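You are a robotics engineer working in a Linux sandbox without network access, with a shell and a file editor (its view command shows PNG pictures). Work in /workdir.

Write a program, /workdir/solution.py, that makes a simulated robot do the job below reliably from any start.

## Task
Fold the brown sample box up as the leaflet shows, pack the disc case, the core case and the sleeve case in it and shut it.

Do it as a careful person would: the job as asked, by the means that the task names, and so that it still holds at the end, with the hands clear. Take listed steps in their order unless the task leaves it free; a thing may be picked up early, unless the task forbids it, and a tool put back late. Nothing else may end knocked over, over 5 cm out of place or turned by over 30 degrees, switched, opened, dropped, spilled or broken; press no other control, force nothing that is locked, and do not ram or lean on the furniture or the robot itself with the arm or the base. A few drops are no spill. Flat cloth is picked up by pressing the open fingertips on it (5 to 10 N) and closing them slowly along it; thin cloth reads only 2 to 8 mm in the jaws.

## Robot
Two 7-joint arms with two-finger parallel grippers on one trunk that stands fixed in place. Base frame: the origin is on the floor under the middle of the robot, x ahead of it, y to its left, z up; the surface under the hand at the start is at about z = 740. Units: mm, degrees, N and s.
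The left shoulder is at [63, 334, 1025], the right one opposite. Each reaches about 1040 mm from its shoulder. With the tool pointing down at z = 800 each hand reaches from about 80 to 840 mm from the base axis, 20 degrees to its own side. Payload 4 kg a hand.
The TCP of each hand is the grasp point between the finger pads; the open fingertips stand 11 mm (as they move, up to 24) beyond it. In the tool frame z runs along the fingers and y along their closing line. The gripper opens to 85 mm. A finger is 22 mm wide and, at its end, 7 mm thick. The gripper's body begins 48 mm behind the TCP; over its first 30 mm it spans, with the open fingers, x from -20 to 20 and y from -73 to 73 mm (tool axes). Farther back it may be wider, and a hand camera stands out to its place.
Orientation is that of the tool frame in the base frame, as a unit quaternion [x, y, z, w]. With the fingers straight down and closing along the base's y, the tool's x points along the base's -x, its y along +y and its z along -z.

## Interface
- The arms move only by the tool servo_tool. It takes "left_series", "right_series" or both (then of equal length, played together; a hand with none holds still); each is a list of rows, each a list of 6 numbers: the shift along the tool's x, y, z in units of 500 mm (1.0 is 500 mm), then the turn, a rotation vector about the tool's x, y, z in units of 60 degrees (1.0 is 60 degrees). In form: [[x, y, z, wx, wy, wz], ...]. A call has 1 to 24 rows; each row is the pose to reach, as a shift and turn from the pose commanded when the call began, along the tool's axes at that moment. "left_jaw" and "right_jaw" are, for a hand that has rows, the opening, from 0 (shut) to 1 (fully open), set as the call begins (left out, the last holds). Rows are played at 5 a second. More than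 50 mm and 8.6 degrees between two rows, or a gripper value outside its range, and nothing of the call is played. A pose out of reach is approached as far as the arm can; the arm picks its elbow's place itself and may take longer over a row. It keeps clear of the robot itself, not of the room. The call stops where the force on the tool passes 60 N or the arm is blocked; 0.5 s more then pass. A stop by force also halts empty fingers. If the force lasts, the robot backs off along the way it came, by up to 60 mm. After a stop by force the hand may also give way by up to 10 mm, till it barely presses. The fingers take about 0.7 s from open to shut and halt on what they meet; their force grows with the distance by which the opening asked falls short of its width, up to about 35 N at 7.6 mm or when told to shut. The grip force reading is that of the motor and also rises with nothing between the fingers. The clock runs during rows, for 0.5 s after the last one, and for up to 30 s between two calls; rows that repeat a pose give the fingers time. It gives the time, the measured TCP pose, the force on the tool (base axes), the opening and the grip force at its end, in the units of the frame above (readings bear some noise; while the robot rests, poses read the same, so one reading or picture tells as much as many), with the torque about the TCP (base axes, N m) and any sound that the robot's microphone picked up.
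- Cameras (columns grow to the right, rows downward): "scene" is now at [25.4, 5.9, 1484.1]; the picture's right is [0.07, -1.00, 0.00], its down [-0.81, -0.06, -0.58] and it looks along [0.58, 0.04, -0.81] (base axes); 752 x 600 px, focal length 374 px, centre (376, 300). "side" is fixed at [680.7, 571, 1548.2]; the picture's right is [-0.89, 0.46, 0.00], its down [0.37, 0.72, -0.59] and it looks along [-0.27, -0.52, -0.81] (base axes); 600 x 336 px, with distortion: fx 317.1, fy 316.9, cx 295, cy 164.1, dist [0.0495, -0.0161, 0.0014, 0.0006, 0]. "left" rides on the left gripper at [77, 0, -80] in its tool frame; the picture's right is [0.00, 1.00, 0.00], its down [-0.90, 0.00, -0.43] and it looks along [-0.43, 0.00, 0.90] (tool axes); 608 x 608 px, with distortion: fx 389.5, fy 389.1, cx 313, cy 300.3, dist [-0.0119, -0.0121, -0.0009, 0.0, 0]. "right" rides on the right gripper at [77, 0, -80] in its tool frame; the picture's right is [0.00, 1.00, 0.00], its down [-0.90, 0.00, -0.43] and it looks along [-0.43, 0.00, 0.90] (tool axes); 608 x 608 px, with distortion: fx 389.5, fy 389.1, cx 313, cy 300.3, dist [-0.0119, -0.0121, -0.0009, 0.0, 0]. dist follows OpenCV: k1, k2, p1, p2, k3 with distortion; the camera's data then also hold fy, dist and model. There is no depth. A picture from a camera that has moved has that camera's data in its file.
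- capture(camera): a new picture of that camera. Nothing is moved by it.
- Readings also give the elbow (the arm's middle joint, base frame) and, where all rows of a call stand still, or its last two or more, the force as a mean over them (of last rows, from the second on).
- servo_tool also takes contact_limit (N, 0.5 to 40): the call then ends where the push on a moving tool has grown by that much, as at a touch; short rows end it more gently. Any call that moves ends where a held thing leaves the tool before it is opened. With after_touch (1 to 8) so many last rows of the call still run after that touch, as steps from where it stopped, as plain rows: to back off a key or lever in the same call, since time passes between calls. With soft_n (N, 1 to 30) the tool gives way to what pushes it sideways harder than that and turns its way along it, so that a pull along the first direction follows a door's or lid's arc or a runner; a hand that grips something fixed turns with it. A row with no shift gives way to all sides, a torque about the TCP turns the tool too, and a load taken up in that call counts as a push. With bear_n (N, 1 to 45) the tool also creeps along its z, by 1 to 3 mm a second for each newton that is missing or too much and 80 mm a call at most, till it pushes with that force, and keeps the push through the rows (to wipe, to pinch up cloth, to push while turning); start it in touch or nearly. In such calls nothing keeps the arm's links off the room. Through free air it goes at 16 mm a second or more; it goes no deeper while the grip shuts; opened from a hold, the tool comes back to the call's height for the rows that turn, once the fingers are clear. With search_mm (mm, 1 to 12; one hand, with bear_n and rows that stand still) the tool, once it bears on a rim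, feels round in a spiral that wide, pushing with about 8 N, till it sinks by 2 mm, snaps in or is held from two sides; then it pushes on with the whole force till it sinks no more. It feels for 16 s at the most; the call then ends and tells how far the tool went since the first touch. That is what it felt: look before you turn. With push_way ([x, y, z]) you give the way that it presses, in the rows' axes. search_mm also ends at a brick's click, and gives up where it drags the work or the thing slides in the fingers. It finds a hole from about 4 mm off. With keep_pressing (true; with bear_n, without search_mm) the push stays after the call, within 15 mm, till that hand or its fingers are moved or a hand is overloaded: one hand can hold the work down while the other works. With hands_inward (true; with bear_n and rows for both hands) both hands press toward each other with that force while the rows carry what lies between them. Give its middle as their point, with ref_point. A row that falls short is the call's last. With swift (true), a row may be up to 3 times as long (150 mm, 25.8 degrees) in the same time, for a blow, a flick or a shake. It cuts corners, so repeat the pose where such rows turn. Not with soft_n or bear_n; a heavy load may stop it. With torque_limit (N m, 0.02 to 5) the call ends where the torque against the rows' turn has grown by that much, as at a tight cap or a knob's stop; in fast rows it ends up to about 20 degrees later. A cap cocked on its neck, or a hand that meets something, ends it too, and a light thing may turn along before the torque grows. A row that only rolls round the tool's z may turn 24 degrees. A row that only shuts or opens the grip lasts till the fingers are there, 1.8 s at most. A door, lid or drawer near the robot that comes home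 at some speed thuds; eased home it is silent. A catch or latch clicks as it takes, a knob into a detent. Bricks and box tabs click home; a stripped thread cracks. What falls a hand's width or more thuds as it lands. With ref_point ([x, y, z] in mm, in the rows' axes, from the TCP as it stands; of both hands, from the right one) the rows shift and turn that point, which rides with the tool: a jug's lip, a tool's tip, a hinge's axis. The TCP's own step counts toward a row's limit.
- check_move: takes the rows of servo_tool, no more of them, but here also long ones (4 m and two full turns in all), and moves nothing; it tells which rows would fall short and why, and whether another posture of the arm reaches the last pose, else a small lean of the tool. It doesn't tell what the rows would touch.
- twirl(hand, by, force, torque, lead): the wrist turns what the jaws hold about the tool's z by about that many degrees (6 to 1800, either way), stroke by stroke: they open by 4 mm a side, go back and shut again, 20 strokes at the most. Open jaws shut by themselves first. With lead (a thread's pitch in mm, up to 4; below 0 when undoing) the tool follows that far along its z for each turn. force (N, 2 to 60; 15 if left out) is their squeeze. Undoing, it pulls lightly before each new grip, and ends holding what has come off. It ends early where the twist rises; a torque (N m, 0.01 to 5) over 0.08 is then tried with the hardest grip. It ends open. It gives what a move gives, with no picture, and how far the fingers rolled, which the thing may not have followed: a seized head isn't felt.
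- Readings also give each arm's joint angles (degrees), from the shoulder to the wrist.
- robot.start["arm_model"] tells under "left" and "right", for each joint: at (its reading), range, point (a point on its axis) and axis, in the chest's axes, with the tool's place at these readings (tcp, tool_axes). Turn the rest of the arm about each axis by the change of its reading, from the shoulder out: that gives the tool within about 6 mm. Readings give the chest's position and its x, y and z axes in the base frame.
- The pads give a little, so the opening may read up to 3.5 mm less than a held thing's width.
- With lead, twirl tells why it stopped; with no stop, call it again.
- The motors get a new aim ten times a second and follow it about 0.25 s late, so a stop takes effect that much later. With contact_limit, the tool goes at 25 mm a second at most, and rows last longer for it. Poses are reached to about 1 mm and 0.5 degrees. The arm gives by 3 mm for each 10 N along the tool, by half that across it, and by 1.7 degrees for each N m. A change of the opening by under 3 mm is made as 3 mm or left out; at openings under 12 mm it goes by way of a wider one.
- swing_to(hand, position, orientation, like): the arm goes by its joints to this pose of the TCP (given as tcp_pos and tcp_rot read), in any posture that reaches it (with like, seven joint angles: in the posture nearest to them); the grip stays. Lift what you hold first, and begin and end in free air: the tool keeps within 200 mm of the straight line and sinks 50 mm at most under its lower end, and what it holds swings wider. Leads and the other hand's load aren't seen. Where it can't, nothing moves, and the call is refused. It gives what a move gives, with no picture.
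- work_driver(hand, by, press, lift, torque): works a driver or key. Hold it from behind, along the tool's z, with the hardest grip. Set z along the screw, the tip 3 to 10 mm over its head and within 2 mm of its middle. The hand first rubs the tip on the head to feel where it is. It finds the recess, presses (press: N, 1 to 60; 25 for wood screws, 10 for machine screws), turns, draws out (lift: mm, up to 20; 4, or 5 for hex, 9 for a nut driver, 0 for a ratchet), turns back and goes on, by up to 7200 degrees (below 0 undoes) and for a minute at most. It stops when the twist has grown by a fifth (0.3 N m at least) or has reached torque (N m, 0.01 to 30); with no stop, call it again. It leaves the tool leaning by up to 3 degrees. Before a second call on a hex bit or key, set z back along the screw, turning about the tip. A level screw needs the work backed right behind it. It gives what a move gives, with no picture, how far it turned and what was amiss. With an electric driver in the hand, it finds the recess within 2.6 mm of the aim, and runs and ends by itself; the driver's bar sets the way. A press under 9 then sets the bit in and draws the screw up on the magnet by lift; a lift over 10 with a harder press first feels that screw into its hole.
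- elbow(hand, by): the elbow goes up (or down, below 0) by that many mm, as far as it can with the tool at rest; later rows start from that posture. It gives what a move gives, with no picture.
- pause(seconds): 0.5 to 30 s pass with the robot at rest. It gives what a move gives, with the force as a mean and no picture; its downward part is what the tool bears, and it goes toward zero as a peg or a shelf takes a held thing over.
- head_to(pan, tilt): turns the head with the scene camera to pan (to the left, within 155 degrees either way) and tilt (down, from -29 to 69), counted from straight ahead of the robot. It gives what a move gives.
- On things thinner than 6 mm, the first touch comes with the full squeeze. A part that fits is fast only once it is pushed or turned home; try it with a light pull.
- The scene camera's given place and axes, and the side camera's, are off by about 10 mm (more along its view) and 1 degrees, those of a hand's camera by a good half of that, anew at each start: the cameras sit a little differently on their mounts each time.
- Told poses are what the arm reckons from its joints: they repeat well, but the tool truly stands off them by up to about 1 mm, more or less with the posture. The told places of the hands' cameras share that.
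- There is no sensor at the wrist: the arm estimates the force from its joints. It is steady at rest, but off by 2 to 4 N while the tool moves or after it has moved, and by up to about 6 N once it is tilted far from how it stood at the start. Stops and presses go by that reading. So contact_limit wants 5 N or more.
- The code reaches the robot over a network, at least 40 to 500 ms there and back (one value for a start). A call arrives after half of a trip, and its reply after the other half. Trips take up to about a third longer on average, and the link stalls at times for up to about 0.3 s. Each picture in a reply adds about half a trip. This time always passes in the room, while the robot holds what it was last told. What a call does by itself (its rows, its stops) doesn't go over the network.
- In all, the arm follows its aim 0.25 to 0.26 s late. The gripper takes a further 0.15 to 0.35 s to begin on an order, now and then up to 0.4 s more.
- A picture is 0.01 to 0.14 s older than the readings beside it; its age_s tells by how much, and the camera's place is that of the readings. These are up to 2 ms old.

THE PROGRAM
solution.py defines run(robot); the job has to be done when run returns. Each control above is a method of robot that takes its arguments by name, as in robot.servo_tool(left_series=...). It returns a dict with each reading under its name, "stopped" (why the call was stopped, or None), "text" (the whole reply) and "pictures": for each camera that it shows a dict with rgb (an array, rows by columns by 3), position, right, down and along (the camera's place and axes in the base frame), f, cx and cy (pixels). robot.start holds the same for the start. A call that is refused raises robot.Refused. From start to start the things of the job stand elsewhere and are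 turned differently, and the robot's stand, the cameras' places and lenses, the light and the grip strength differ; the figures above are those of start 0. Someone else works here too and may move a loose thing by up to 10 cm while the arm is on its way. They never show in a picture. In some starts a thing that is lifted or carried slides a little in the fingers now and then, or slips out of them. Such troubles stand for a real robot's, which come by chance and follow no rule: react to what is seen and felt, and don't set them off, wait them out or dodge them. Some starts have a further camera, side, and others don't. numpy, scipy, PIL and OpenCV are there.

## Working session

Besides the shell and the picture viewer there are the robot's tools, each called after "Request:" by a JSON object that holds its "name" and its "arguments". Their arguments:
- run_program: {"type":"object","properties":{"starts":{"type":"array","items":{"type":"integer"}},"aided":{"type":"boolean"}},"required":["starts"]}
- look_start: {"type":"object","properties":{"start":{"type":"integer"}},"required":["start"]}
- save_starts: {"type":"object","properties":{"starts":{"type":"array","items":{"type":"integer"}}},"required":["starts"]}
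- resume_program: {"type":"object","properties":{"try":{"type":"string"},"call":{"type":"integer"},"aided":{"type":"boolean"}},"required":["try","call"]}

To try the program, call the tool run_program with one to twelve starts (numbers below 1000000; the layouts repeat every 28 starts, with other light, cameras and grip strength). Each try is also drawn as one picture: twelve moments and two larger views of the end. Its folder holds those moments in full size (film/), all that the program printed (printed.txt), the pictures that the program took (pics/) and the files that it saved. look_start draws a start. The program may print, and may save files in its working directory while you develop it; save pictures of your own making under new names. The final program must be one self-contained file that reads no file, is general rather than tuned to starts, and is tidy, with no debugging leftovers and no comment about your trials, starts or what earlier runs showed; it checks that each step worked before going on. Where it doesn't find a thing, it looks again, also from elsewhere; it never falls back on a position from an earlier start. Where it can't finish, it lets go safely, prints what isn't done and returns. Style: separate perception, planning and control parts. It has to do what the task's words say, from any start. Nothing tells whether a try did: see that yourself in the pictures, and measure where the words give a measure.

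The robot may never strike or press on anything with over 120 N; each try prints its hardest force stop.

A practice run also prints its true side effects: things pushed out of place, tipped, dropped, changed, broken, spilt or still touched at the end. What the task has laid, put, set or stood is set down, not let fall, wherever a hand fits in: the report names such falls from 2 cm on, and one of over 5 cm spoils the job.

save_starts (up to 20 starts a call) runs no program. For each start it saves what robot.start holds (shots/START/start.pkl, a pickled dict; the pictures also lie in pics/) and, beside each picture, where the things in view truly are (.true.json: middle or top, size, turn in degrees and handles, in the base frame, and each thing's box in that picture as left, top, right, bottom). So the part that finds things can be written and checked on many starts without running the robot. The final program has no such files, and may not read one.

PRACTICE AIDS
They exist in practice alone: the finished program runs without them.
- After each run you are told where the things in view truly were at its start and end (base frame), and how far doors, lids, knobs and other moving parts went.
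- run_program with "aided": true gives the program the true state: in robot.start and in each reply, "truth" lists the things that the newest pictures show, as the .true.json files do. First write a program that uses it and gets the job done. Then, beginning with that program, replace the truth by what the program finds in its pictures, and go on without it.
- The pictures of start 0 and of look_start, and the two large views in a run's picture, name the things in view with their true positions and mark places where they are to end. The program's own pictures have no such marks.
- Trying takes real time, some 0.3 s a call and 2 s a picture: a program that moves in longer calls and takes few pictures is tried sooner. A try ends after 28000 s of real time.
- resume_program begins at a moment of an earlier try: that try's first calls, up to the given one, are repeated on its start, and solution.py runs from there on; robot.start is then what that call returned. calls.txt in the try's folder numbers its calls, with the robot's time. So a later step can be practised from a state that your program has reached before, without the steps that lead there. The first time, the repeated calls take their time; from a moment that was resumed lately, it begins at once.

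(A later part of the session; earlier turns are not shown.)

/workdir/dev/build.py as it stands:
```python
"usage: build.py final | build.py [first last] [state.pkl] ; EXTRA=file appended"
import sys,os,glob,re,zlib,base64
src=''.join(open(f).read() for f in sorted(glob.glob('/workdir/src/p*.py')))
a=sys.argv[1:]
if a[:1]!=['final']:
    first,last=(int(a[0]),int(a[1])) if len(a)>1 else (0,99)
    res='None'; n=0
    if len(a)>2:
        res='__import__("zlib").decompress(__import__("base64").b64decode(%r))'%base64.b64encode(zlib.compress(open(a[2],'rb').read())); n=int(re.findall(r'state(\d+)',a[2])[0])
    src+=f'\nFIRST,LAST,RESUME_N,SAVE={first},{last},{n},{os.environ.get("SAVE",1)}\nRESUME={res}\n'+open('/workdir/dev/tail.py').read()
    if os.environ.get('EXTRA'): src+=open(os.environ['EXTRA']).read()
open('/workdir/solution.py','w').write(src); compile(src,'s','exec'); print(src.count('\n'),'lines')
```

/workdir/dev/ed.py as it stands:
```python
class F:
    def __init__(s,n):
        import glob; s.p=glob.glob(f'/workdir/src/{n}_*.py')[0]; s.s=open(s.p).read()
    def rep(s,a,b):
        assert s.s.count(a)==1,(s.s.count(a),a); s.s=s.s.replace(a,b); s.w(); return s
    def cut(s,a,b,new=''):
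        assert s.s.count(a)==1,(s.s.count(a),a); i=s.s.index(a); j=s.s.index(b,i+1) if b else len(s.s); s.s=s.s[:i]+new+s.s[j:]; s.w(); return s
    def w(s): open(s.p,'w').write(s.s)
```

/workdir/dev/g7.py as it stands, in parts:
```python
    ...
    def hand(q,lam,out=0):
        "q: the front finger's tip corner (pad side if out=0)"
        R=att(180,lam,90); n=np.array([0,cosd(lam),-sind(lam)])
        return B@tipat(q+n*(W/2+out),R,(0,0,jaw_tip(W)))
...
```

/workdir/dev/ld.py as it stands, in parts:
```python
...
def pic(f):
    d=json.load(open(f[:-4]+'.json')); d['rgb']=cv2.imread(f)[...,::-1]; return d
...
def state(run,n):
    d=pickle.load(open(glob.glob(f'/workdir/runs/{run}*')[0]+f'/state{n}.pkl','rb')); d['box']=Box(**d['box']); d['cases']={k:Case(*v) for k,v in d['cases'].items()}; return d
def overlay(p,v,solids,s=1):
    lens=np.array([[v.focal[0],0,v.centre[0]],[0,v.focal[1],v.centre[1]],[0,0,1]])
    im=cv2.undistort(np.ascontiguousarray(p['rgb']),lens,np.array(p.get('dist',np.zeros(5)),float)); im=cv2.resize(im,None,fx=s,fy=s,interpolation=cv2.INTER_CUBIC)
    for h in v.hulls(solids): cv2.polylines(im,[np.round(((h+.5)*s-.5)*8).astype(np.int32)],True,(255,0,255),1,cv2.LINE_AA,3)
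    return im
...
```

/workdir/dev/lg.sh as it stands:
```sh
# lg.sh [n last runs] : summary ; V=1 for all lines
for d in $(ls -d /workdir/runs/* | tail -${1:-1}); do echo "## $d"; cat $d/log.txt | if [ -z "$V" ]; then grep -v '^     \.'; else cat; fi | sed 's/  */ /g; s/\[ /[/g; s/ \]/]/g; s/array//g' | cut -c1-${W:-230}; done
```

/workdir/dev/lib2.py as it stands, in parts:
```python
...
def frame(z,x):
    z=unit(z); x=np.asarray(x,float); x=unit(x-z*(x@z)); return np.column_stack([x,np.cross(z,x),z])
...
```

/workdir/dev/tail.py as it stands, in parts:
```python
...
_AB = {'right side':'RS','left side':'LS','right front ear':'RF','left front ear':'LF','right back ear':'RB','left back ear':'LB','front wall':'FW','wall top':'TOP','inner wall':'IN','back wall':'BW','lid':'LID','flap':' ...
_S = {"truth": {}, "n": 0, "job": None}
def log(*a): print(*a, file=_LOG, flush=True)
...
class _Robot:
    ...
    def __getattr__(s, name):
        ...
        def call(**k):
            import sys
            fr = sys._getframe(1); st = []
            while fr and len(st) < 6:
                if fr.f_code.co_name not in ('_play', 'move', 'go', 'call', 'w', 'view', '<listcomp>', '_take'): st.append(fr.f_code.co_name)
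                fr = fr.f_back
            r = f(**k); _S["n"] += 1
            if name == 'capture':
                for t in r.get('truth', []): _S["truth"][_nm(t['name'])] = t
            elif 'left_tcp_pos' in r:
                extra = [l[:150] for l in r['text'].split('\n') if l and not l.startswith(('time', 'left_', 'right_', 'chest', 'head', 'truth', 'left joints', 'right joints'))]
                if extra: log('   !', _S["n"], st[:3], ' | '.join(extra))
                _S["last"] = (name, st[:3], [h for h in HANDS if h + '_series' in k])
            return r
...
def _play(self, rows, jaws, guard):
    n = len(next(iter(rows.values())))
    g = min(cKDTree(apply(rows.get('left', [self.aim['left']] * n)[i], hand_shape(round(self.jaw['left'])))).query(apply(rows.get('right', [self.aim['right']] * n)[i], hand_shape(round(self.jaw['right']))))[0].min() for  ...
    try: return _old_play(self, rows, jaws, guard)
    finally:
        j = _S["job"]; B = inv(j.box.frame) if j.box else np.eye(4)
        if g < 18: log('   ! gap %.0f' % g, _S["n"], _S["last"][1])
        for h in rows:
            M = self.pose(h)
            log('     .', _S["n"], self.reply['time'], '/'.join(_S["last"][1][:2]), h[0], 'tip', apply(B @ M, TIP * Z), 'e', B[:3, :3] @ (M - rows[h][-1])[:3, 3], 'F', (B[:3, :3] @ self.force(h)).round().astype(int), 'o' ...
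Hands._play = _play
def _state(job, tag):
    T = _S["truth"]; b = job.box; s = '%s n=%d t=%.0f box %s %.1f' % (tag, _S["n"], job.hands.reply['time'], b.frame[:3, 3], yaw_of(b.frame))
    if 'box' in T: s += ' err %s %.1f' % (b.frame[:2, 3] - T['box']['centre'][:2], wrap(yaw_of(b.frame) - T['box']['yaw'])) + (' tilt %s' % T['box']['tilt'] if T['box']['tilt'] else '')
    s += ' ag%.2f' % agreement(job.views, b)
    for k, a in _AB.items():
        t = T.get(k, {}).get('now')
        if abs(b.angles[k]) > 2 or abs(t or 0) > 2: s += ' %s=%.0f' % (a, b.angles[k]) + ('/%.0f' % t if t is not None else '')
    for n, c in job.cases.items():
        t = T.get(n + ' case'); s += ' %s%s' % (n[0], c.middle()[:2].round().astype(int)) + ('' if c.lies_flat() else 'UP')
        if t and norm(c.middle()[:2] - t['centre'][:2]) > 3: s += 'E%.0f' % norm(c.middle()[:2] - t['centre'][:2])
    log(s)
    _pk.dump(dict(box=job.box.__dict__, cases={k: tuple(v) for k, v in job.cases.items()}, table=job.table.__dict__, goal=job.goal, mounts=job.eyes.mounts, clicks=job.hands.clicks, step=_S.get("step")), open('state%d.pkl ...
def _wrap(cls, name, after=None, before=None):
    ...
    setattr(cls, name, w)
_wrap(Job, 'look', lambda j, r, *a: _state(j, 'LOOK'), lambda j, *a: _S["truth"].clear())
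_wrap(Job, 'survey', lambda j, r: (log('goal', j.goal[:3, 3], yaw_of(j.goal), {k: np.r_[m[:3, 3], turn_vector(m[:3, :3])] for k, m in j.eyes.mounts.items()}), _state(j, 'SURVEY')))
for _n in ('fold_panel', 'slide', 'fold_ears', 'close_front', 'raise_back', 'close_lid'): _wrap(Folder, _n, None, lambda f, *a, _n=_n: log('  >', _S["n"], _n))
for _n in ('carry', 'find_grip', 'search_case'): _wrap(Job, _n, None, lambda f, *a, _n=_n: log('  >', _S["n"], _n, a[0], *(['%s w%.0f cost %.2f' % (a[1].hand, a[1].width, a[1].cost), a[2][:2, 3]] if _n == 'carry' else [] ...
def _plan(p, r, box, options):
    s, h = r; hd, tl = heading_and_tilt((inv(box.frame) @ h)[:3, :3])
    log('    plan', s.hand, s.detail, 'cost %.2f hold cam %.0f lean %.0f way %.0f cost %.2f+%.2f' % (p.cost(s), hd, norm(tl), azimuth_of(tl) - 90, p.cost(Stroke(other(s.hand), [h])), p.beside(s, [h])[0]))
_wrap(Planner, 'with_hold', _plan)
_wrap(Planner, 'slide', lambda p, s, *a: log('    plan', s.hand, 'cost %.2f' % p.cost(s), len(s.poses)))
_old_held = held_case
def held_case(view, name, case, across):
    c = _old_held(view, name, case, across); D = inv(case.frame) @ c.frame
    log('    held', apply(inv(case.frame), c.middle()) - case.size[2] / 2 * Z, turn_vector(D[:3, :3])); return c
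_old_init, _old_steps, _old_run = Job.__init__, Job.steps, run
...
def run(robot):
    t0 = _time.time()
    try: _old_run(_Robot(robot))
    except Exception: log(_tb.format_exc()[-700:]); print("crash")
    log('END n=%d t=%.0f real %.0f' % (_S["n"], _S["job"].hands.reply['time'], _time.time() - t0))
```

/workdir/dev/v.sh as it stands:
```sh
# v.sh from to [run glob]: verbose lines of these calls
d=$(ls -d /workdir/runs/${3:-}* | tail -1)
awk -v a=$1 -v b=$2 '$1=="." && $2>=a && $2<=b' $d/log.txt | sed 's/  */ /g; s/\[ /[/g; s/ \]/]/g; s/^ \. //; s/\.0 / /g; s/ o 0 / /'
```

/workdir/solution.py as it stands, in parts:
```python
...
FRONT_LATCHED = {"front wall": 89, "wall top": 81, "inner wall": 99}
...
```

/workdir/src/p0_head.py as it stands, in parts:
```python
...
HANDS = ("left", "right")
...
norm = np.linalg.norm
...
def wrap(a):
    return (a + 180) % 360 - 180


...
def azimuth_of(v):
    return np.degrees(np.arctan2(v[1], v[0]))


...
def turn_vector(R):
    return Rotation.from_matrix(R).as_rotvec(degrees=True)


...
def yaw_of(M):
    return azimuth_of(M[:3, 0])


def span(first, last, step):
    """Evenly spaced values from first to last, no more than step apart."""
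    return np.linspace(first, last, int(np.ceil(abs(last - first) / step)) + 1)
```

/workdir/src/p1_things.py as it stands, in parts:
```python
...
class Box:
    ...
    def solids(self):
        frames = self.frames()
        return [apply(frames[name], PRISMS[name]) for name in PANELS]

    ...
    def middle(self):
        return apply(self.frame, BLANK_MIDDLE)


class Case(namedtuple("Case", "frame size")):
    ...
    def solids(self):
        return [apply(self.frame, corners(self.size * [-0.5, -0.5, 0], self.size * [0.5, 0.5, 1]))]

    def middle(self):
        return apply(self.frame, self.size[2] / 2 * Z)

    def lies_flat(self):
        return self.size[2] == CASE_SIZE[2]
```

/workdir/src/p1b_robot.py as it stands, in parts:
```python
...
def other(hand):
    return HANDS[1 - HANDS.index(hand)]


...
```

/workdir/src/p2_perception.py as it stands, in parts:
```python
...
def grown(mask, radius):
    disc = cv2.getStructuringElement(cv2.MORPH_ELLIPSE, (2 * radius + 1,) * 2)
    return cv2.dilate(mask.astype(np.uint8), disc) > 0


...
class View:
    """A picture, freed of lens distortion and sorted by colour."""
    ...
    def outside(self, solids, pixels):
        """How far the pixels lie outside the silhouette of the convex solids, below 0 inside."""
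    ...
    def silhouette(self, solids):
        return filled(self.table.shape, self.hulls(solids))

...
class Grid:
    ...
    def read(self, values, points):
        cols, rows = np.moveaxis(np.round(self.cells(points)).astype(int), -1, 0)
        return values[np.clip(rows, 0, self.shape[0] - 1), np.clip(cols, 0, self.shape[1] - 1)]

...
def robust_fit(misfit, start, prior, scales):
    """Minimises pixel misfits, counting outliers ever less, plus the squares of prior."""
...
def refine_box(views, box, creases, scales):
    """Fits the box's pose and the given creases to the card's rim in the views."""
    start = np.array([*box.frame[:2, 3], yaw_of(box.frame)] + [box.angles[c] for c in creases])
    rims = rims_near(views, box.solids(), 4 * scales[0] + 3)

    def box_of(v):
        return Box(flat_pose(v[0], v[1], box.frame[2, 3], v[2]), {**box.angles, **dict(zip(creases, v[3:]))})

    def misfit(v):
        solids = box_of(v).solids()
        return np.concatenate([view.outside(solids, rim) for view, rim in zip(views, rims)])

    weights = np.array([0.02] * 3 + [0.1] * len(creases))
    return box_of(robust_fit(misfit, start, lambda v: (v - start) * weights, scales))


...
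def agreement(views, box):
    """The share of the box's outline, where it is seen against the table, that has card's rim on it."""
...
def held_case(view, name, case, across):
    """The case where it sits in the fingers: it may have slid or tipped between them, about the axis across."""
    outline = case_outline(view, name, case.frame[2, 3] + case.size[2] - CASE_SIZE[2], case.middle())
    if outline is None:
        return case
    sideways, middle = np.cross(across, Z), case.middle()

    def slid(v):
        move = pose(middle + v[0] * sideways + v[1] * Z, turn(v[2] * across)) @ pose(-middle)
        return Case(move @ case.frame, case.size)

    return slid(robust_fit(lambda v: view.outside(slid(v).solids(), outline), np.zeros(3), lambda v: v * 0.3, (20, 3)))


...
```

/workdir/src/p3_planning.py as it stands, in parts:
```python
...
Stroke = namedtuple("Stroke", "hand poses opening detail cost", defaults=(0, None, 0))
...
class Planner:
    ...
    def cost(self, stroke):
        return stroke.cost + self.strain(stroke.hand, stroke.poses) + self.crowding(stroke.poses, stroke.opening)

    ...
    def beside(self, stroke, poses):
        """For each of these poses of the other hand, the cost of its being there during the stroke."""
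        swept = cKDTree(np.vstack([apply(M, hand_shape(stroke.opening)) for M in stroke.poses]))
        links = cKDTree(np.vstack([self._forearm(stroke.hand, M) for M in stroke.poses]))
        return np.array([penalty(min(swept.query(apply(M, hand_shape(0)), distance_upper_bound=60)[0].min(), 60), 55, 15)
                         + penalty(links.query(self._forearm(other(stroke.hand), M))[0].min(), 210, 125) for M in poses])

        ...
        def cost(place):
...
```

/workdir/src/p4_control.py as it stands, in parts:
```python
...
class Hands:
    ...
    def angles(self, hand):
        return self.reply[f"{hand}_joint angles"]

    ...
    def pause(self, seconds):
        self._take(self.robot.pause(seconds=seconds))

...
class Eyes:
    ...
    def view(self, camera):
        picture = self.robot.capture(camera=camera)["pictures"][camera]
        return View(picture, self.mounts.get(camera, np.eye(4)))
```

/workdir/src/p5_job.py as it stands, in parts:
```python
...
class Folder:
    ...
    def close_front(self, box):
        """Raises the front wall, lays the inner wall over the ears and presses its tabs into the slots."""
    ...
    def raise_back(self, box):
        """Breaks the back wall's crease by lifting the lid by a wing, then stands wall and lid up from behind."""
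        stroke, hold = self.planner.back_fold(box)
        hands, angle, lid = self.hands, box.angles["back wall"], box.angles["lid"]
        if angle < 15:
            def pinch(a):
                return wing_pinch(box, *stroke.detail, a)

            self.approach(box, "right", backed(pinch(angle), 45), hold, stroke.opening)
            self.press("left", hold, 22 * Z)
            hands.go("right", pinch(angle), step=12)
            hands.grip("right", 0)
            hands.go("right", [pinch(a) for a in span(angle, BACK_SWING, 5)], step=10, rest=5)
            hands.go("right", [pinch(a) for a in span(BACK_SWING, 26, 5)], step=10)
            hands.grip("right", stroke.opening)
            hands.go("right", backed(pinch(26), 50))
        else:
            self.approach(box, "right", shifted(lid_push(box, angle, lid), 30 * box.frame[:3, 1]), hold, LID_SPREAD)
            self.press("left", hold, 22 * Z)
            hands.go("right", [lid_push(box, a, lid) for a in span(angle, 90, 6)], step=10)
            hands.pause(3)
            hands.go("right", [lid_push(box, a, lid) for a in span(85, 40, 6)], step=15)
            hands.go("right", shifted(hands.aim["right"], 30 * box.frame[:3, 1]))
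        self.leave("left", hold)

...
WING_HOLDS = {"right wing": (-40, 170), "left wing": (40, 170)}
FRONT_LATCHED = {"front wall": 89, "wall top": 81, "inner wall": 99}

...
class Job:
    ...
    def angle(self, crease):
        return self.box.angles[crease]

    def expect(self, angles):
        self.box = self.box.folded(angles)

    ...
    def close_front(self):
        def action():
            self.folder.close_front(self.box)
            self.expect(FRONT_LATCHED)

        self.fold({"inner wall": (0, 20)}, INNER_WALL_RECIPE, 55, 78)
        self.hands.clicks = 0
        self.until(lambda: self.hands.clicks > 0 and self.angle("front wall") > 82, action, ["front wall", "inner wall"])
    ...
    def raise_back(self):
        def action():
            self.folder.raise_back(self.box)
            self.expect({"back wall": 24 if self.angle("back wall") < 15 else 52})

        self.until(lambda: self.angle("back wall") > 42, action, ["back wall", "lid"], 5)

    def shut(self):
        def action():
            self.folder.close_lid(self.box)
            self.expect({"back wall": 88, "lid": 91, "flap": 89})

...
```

View /workdir/runs/041_start21/film.png

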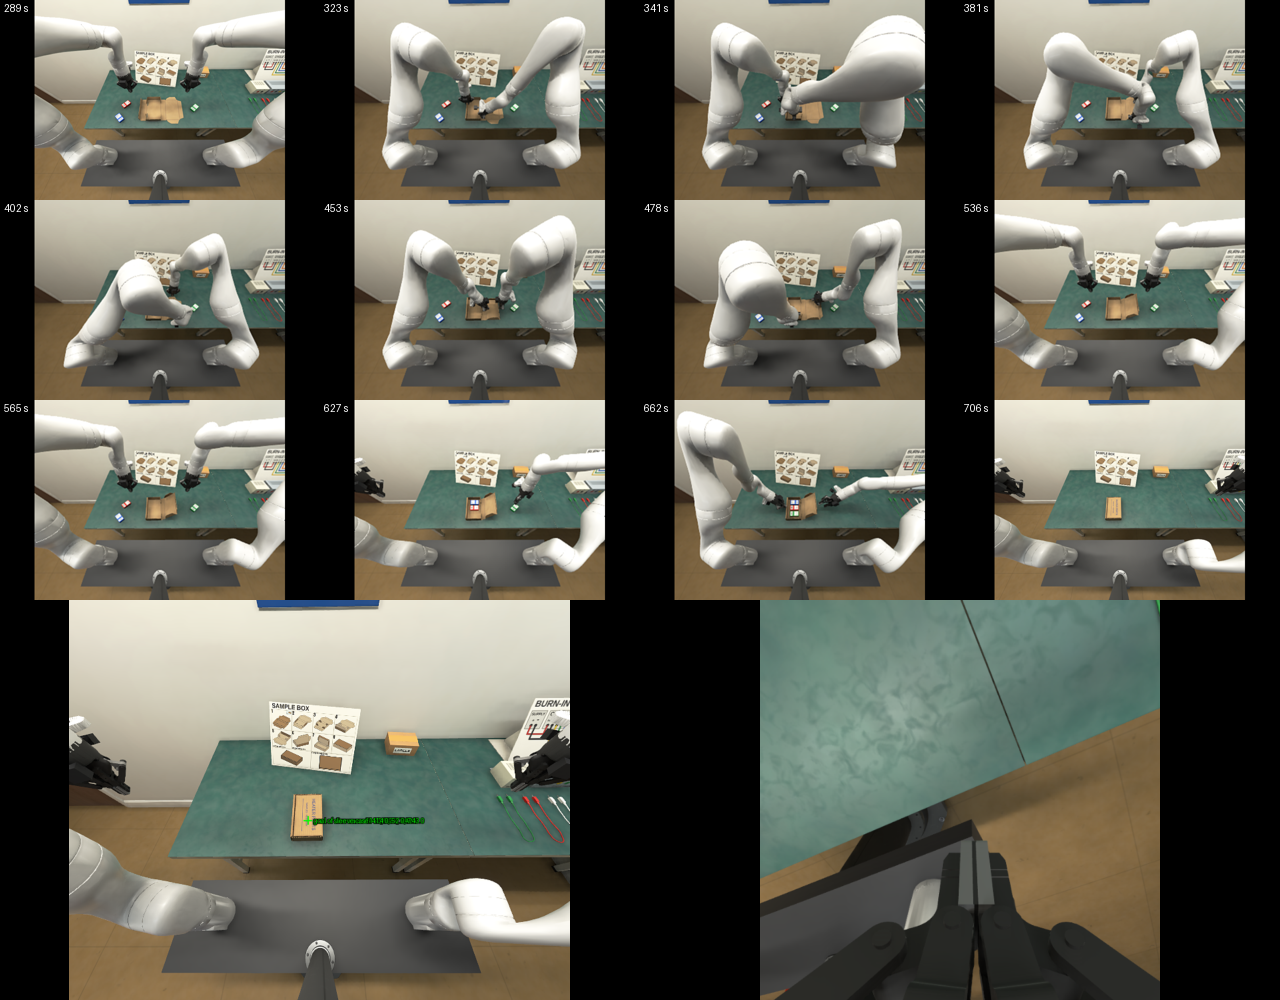

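```bash
cd /workdir; cp -r src src_v1; ls runs/041_start21/pics | tail -40 | grep png | tr '\n' ' '; bash dev/v.sh 186 214 | grep -v travel
```

```text
235_left.png 236_right.png 249_left.png 250_right.png 259_left.png 261_right.png 263_left.png 268_left.png 274_left.png 275_right.png 278_left.png 283_left.png 289_left.png 290_right.png 293_right.png 298_right.png 304_left.png 305_right.png 322_left.png 323_right.png 186 477.8 grip/raise_back r tip [-91.2 164.8 13.8] e [0.7 -0.1 0.3] F [-2 -1 4] o 3.2 q [21 44 15 130 -124 40 26]
187 482.1 raise_back/action r tip [-90.7 112.5 92.9] e [1.3 1.4 -0.1] F [0 4 -1] o 3.2 q [43 44 -13 91 -132 -62 25]
188 484.4 raise_back/action r tip [-91.3 149.1 58.4] e [0.6 0.1 0.9] F [0 1 0] o 3.2 q [24 33 -11 118 -121 -16 14]
189 486.9 grip/raise_back r tip [-91.1 149.3 58.6] e [1.1 0.2 1.] F [1 1 1] o 26 q [26 33 -9 118 -120 -15 12]
190 488.4 raise_back/action r tip [-72. 153.3 104.3] e [1.3 0.6 0.4] F [0 -1 1] o 26 q [19 27 -20 118 -129 -23 21]
191 490.1 leave/raise_back l tip [49.9 -3.9 25.] e [0.5 1. 0.6] F [0 -1 -2] q [77 37 22 133 100 11 21]
198 512.2 press/raise_back l tip [40.7 -4.6 7.5] e [-1.9 1.7 10.8] F [0 -2 24] q [64 39 7 132 105 20 17]
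199 518.1 raise_back/action r tip [-0.6 93.7 107.8] e [-0.5 2.8 -0.] F [-3 8 2] o 63.3 q [-32 57 -70 120 -138 -21 125]
201 525.3 raise_back/action r tip [1.2 203.8 54.3] e [1.1 -0.1 0.] F [-3 1 1] o 60.4 q [-48 67 -69 122 -134 -27 138]
202 526.4 raise_back/action r tip [1.2 234.2 54.6] e [1.2 0.3 0.3] F [-3 0 1] o 60.4 q [-54 69 -72 122 -134 -32 142]
203 528.1 leave/raise_back l tip [49.5 -4.9 24.8] e [-0. 0.2 0.4] F [-1 0 -2] q [69 36 10 132 94 18 26]
209 545.8 press/raise_back l tip [-40.1 -5. 7.6] e [-2.5 1.9 12.1] F [1 -2 24] q [15 43 -2 114 -63 29 -49]
210 550.3 raise_back/action r tip [-0.4 94.3 107.9] e [-0.4 0.2 -0.3] F [-4 2 2] o 60 q [-31 57 -70 119 -140 -22 127]
212 557 raise_back/action r tip [0.2 206.1 51.6] e [0.2 0.1 0.3] F [-2 -1 0] o 60 q [-48 67 -69 122 -135 -28 140]
213 558.1 raise_back/action r tip [0.2 236.3 51.5] e [0.2 0.3 0.2] F [-2 1 2] o 60 q [-53 69 -71 121 -135 -32 144]
214 559.8 leave/raise_back l tip [-40.6 -13.9 25.3] e [-0.5 0.5 0.8] F [1 -1 -1] q [15 41 0 114 -61 31 -51]
```

```bash
cd /workdir; cat >> dev/ld.py <<'EOF'
def look_pics(run,n):
    "the two hand pictures of the look that ended at call n"
    d=glob.glob(f'/workdir/runs/{run}*')[0]
    fs=[f for f in sorted(glob.glob(d+'/pics/*.png')) if not os.path.basename(f).startswith('000')]
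    ps=[pic(f) for f in fs]; st=state(run,n)
    caps=[int(l.split()[0].rstrip(':.')) for l in open(d+'/calls.txt') if 'capture' in l]
    caps=caps[-len(fs):]
    ps=[ps[caps.index(k)] for k in (n-1,n)]
    return ps,[View(p,st['mounts'][h]) for p,h in zip(ps,HANDS)],st
EOF
head -3 runs/041_start21/calls.txt | cut -c1-150; grep -c capture runs/041_start21/calls.txt; ls runs/041_start21/pics/*.png | wc -l;  ls runs/041_start21/pics/*.png | head -8; grep capture runs/041_start21/calls.txt | tail -3
```

```text
1 5.6 s servo_tool
2 7.7 s servo_tool
3 9.2 s head_to
53
29
runs/041_start21/pics/145_right.png
runs/041_start21/pics/170_left.png
runs/041_start21/pics/171_right.png
runs/041_start21/pics/188_left.png
runs/041_start21/pics/189_right.png
runs/041_start21/pics/206_left.png
runs/041_start21/pics/207_right.png
runs/041_start21/pics/220_left.png
259 654.0 s capture
274 702.0 s capture
275 702.7 s capture
```

```bash
cd /workdir; cat > dev/t7.py <<'EOF'
exec(open('/workdir/dev/ld.py').read())
run=sys.argv[1]; rows=[]
for n in map(int,sys.argv[2:]):
    ps,vs,st=look_pics(run,n); b=st['box']; ims=[]
    for p,v in zip(ps,vs):
        im=overlay(p,v,b.solids() if os.environ.get('S') else [],1)
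        shape=v.silhouette(b.solids()); outline=shape&grown(~shape,1)
        im[outline]=(255,0,255); im[tuple(np.round(v.rim).astype(int).T[::-1])]=(0,255,255); ims.append(im[:430])
    rows.append(np.hstack(ims))
cv2.imwrite('/workdir/pics/m.png',np.vstack(rows)[...,::-1])
EOF
python3 dev/t7.py 041 168 259
```

```text
(no output)
```

View /workdir/pics/m.png

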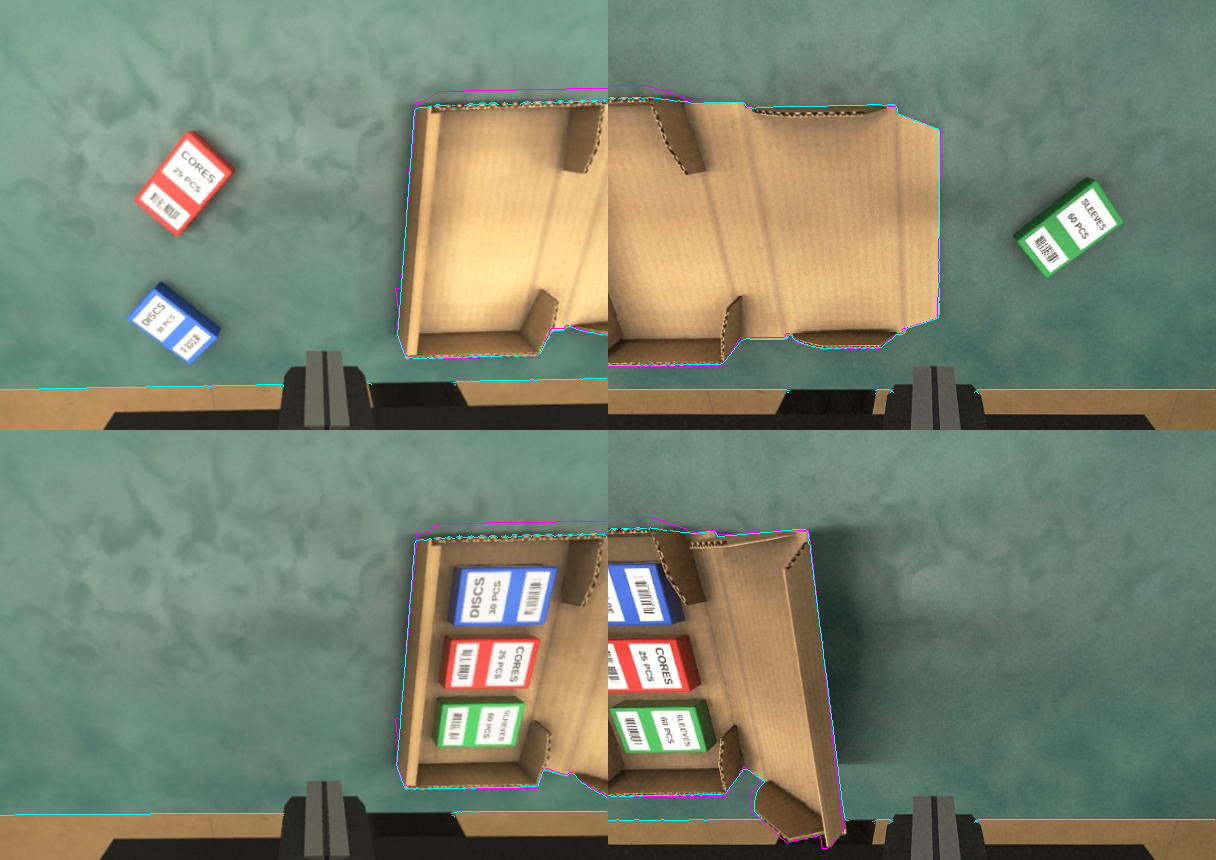

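```bash
cd /workdir; python3 dev/mont.py 2>&1 | head -3; cat dev/mont.py | head -20; python3 - <<'EOF'
import cv2,numpy as np
d='/workdir/runs/041_start21/pics/'
ims=[cv2.imread(d+f+'.png') for f in ('263_left','268_left','278_left','283_left','293_right','298_right')]
cv2.imwrite('/workdir/pics/m.png',cv2.resize(np.vstack([np.hstack(ims[0::2]),np.hstack(ims[1::2])]),None,fx=.65,fy=.65,interpolation=cv2.INTER_AREA))
EOF
bash dev/v.sh 220 227;bash dev/v.sh 234 241
```

```text
import sys,glob
from PIL import Image
def mont(fs,out,cols=3,size=None,rot=0,crop=None):
    ims=[Image.open(f).convert('RGB') for f in fs]
    if rot: ims=[i.rotate(rot) for i in ims]
    if crop: ims=[i.crop(crop) for i in ims]
    if size: ims=[i.resize((size,int(size*i.height/i.width)),Image.LANCZOS) for i in ims]
    w=max(i.width for i in ims); h=max(i.height for i in ims)
    W=Image.new('RGB',(w*cols,h*((len(ims)+cols-1)//cols)))
    for k,i in enumerate(ims): W.paste(i,((k%cols)*w,(k//cols)*h))
    W.save(out)
220 571.9 travel/carry l tip [83.6 -280.5 25.5] e [-0.3 0.3 -0.4] F [-1 0 0] o 85.1 q [1 26 2 138 -4 16 51]
221 573.9 carry/action l tip [84.4 -281.3 -4.5] e [0.5 -0.2 -0.4] F [-1 -1 -1] o 85.1 q [1 32 2 139 -4 8 51]
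222 576.5 grip/carry l tip [84. -281.2 -3.7] e [0.1 -0.1 0.4] F [0 0 -1] o 73.9 q [1 32 2 139 -4 8 51]
223 580.4 travel/set_down l tip [-53.8 4.9 56.7] e [0.8 0.6 -2.] F [0 -2 -2] o 73.9 q [46 41 18 93 -16 49 -21]
225 582.2 set_down/carry l tip [-56.3 4.4 60.3] e [0.3 0.1 0.5] F [-1 0 -2] o 73.9 q [45 42 20 90 -18 54 -20]
226 586.1 set_down/carry l tip [-56.7 4.5 0.1] e [0. 0.1 2.7] F [0 -1 1] o 73.9 q [44 48 17 92 -20 46 -18]
227 588.4 grip/set_down l tip [-56.7 4.5 0.1] e [0. 0. 0.] F [-1 -1 1] o 78.8 q [44 48 17 92 -20 46 -18]
234 600.9 travel/carry l tip [-46.8 -248.5 26.3] e [-0.5 -0. 0.4] F [-1 -2 -1] o 85.1 q [22 37 26 115 -28 34 -22]
235 603.1 carry/action l tip [-46.2 -248.2 -4.2] e [0.1 0.3 -0.1] F [-1 0 0] o 85.1 q [21 40 24 116 -31 30 -19]
236 605.4 grip/carry l tip [-46. -247.9 -3.8] e [0.3 0.4 0.3] F [-2 0 0] o 73.9 q [20 40 24 116 -32 30 -19]
237 608.9 travel/set_down l tip [1.1 5.3 58.7] e [0.5 0.5 0.8] F [-1 -1 0] o 73.9 q [50 36 18 103 -17 43 -23]
239 610.7 set_down/carry l tip [-1.2 4. 59.9] e [-0.1 -0.6 0.2] F [0 0 -1] o 73.9 q [49 37 18 101 -17 46 -23]
240 614.1 set_down/carry l tip [-2. 4.7 -0.3] e [-0.7 -0.1 1.7] F [0 -1 4] o 73.9 q [47 44 15 103 -20 37 -20]
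241 616.6 grip/set_down l tip [-1.5 4.2 -1.5] e [-0.4 -0.4 0.5] F [0 -1 0] o 78.8 q [47 44 15 103 -19 38 -21]
```

View /workdir/pics/m.png

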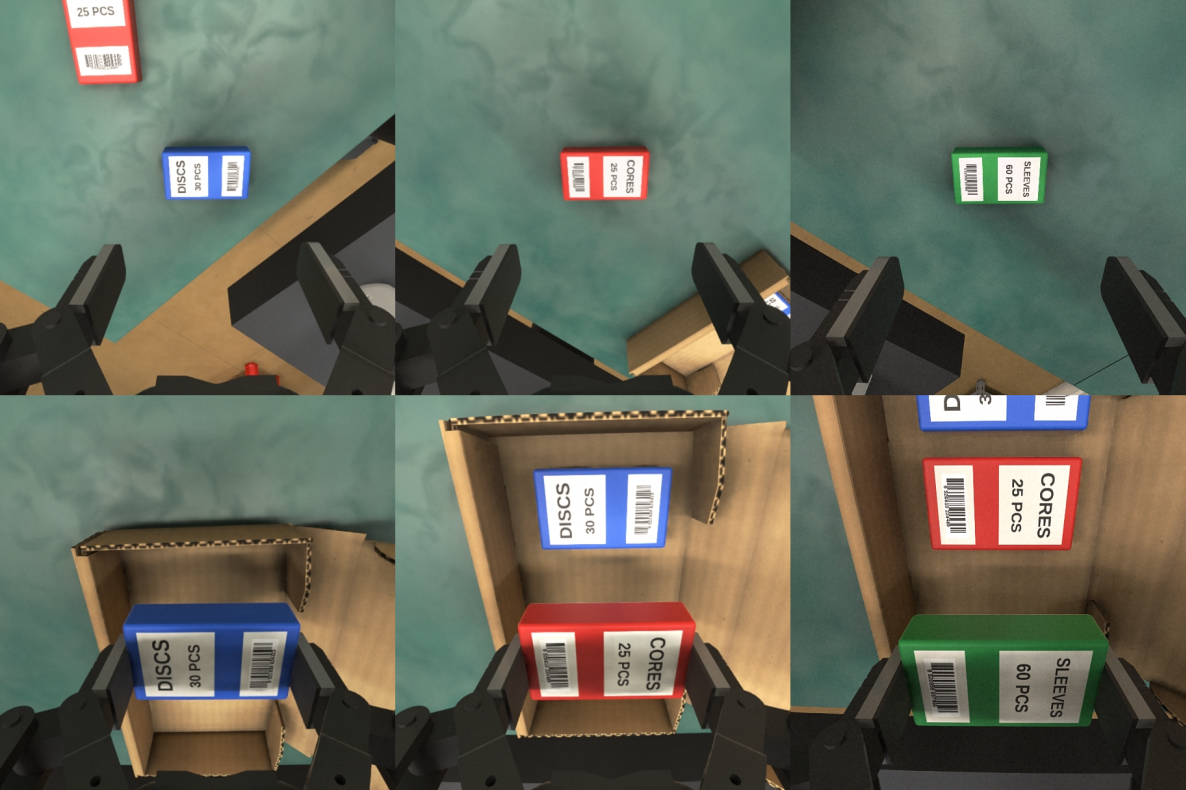

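```bash
cd /workdir; python3 - <<'EOF'
exec(open('/workdir/dev/ed.py').read())
v=F('p2')
v.rep("weights = np.array([0.02] * 3 + [0.1] * len(creases))","weights = np.array([0.02] * 3 + [0.5] * len(creases))")
v.rep("""    return slid(robust_fit(lambda v: view.outside(slid(v).solids(), outline), np.zeros(3), lambda v: v * 0.3, (20, 3)))
""","""    slide = robust_fit(lambda v: view.outside(slid(v).solids(), outline), np.zeros(3), lambda v: v * 0.3, (20, 3))
    return slid(slide * (abs(slide) > [4, 5, 6]))
""")
j=F('p5')
j.rep('''FRONT_LATCHED = {"front wall": 89, "wall top": 81, "inner wall": 99}''','''FRONT_LATCHED = {"front wall": 89, "wall top": 81, "inner wall": 99, "right side": 89, "left side": 89,
                 "right front ear": 90, "left front ear": 90}
FRONT_SPRUNG = {"front wall": 52, "wall top": 40, "inner wall": 75}''')
j.rep('''            self.folder.close_front(self.box)
            self.expect(FRONT_LATCHED)
''','''            try:
                self.folder.close_front(self.box)
            finally:
                self.expect(FRONT_LATCHED if self.hands.clicks else FRONT_SPRUNG)
''')
j.rep('''self.expect({"back wall": 24 if self.angle("back wall") < 15 else 52})''','''self.expect({"back wall": 22 if self.angle("back wall") < 12 else 45})''')
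j.rep('''self.angle("back wall") > 42, action''','''self.angle("back wall") > 35, action''')
j.rep("        if angle < 15:\n            def pinch","        if angle < 12:\n            def pinch")
j.rep('''span(angle, 90, 6)], step=10)
            hands.pause(3)''','''span(angle, 92, 6)], step=10)
            hands.pause(10)''')
j.rep('''self.expect({"back wall": 88, "lid": 91, "flap": 89})''','''self.expect({"back wall": 88, "lid": 91, "flap": 89})''')
t=open('dev/tail.py').read()
a=t.index("def _state(job, tag):"); b=t.index("    _pk.dump(")
t=t[:a]+'''def _state(job, tag, creases=()):
    T = _S["truth"]; b = job.box; s = '%s%d' % (tag, _S["n"])
    if norm(b.frame[:2, 3] - _S.get('at', 0)) > 4: s += ' box%s%.0f' % (b.frame[:2, 3].round().astype(int), yaw_of(b.frame))
    _S['at'] = b.frame[:2, 3].copy()
    if 'box' in T:
        e, y = b.frame[:2, 3] - T['box']['centre'][:2], wrap(yaw_of(b.frame) - T['box']['yaw'])
        if norm(e) > 2.2 or abs(y) > 1.1: s += ' ERR%s%.1f' % (e, y)
        if T['box']['tilt']: s += ' TILT%s' % T['box']['tilt']
    if agreement(job.views, b) < 0.9: s += ' ag%.2f' % agreement(job.views, b)
    for k, a in _AB.items():
        t = T.get(k, {}).get('now')
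        if k in creases and (abs(b.angles[k]) > 5 or abs(t or 0) > 5) or t is not None and abs(t - b.angles[k]) > 11: s += ' %s%.0f' % (a, b.angles[k]) + ('/%.0f' % t if t is not None and abs(t - b.angles[k]) > 2.5 else '')
    for n, c in job.cases.items():
        t = T.get(n + ' case'); old = _S.get(n)
        if old is None or norm(old - c.middle()) > 8: s += ' %s%s' % (n[0], c.middle()[:2].round().astype(int)) + ('' if c.lies_flat() else 'UP')
        _S[n] = c.middle()
        if t and norm(c.middle()[:2] - t['centre'][:2]) > 4.5: s += ' %sE%.0f' % (n[0], norm(c.middle()[:2] - t['centre'][:2]))
    log(s)
'''+t[b:]
t=t.replace("_state(j, 'LOOK'), lambda j, *a","_state(j, 'L', *a), lambda j, *a").replace("_state(j, 'SURVEY')","_state(j, 'S')")
t=t.replace("log('goal', j.goal[:3, 3], yaw_of(j.goal), {k: np.r_[m[:3, 3], turn_vector(m[:3, :3])] for k, m in j.eyes.mounts.items()})","log('goal', j.goal[:3, 3], round(yaw_of(j.goal)))")
t=t.replace("lambda f, *a, _n=_n: log('  >', _S[\"n\"], _n))","lambda f, *a, _n=_n: log('>' + _n.replace('fold_', '')) if _n != 'fold_panel' else 0)")
t=t.replace("for _n in ('carry', 'find_grip', 'search_case'): _wrap(Job, _n, None, lambda f, *a, _n=_n: log('  >', _S[\"n\"], _n, a[0], *(['%s w%.0f cost %.2f' % (a[1].hand, a[1].width, a[1].cost), a[2][:2, 3]] if _n == 'carry' else [])))",
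"for _n in ('carry', 'search_case'): _wrap(Job, _n, None, lambda f, *a, _n=_n: log('>' + _n, a[0], *(['%s%.0f c%.1f' % (a[1].hand[0], a[1].width, a[1].cost), a[2][:2, 3].round().astype(int)] if _n == 'carry' else [])))\n_wrap(Job, 'find_grip')")
t=t.replace("""log('    plan', s.hand, s.detail, 'cost %.2f hold cam %.0f lean %.0f way %.0f cost %.2f+%.2f' % (p.cost(s), hd, norm(tl), azimuth_of(tl) - 90, p.cost(Stroke(other(s.hand), [h])), p.beside(s, [h])[0]))""",
"""c = p.cost(s), p.cost(Stroke(other(s.hand), [h])), p.beside(s, [h])[0]
    log('>%s:%s' % (s.hand[0], _AB[s.detail[0]] if isinstance(s.detail, tuple) else ''), *(['c%.1f,%.1f,%.1f' % c] if max(c) > 0.9 else []))""")
t=t.replace("log('    plan', s.hand, 'cost %.2f' % p.cost(s), len(s.poses))","log(s.hand[0], 'c%.1f' % p.cost(s))")
t=t.replace("    log('    held', ","    if abs(D - np.eye(4)).max() > 1e-6: log('    HELD', ")
t=t.replace("""                if extra: log('   !', _S["n"], st[:3], ' | '.join(extra))""","""                extra = [l.split('; the commanded')[0].replace('stopped in row', 'stop').replace(', approached as far as the arm can', '') for l in extra if not l.startswith('stops so far') and not ('as much as was asked' in l and st[0] == 'set_down')]
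                if extra: log('!%d' % _S["n"], st[0] + '/' + st[1], ' | '.join(extra))""")
t=t.replace("""log('   ! gap %.0f' % g, _S["n"], _S["last"][1])""","""log('!%d gap%.0f' % (_S["n"], g), _S["last"][1][0])""").replace("if g < 18:","if g < 15:")
t=t.replace("""log('END n=%d t=%.0f real %.0f'""","""log('END n=%d t=%.0f r%.0f'""")
open('dev/tail.py','w').write(t)
open('dev/lg.sh','w').write('''# lg.sh [n last runs]
for d in $(ls -d /workdir/runs/* | tail -${1:-1}); do echo "## $(basename $d)"; grep -v '^     \\.' $d/log.txt | sed 's/  */ /g; s/\\[ /[/g; s/ \\]/]/g; s/^ //' | cut -c1-${W:-200} | tr '\\n' ';' | sed 's/;L/ L/g; s/;/; /g'; echo; done
''')
EOF
python3 dev/build.py
```

```text
1756 lines
```

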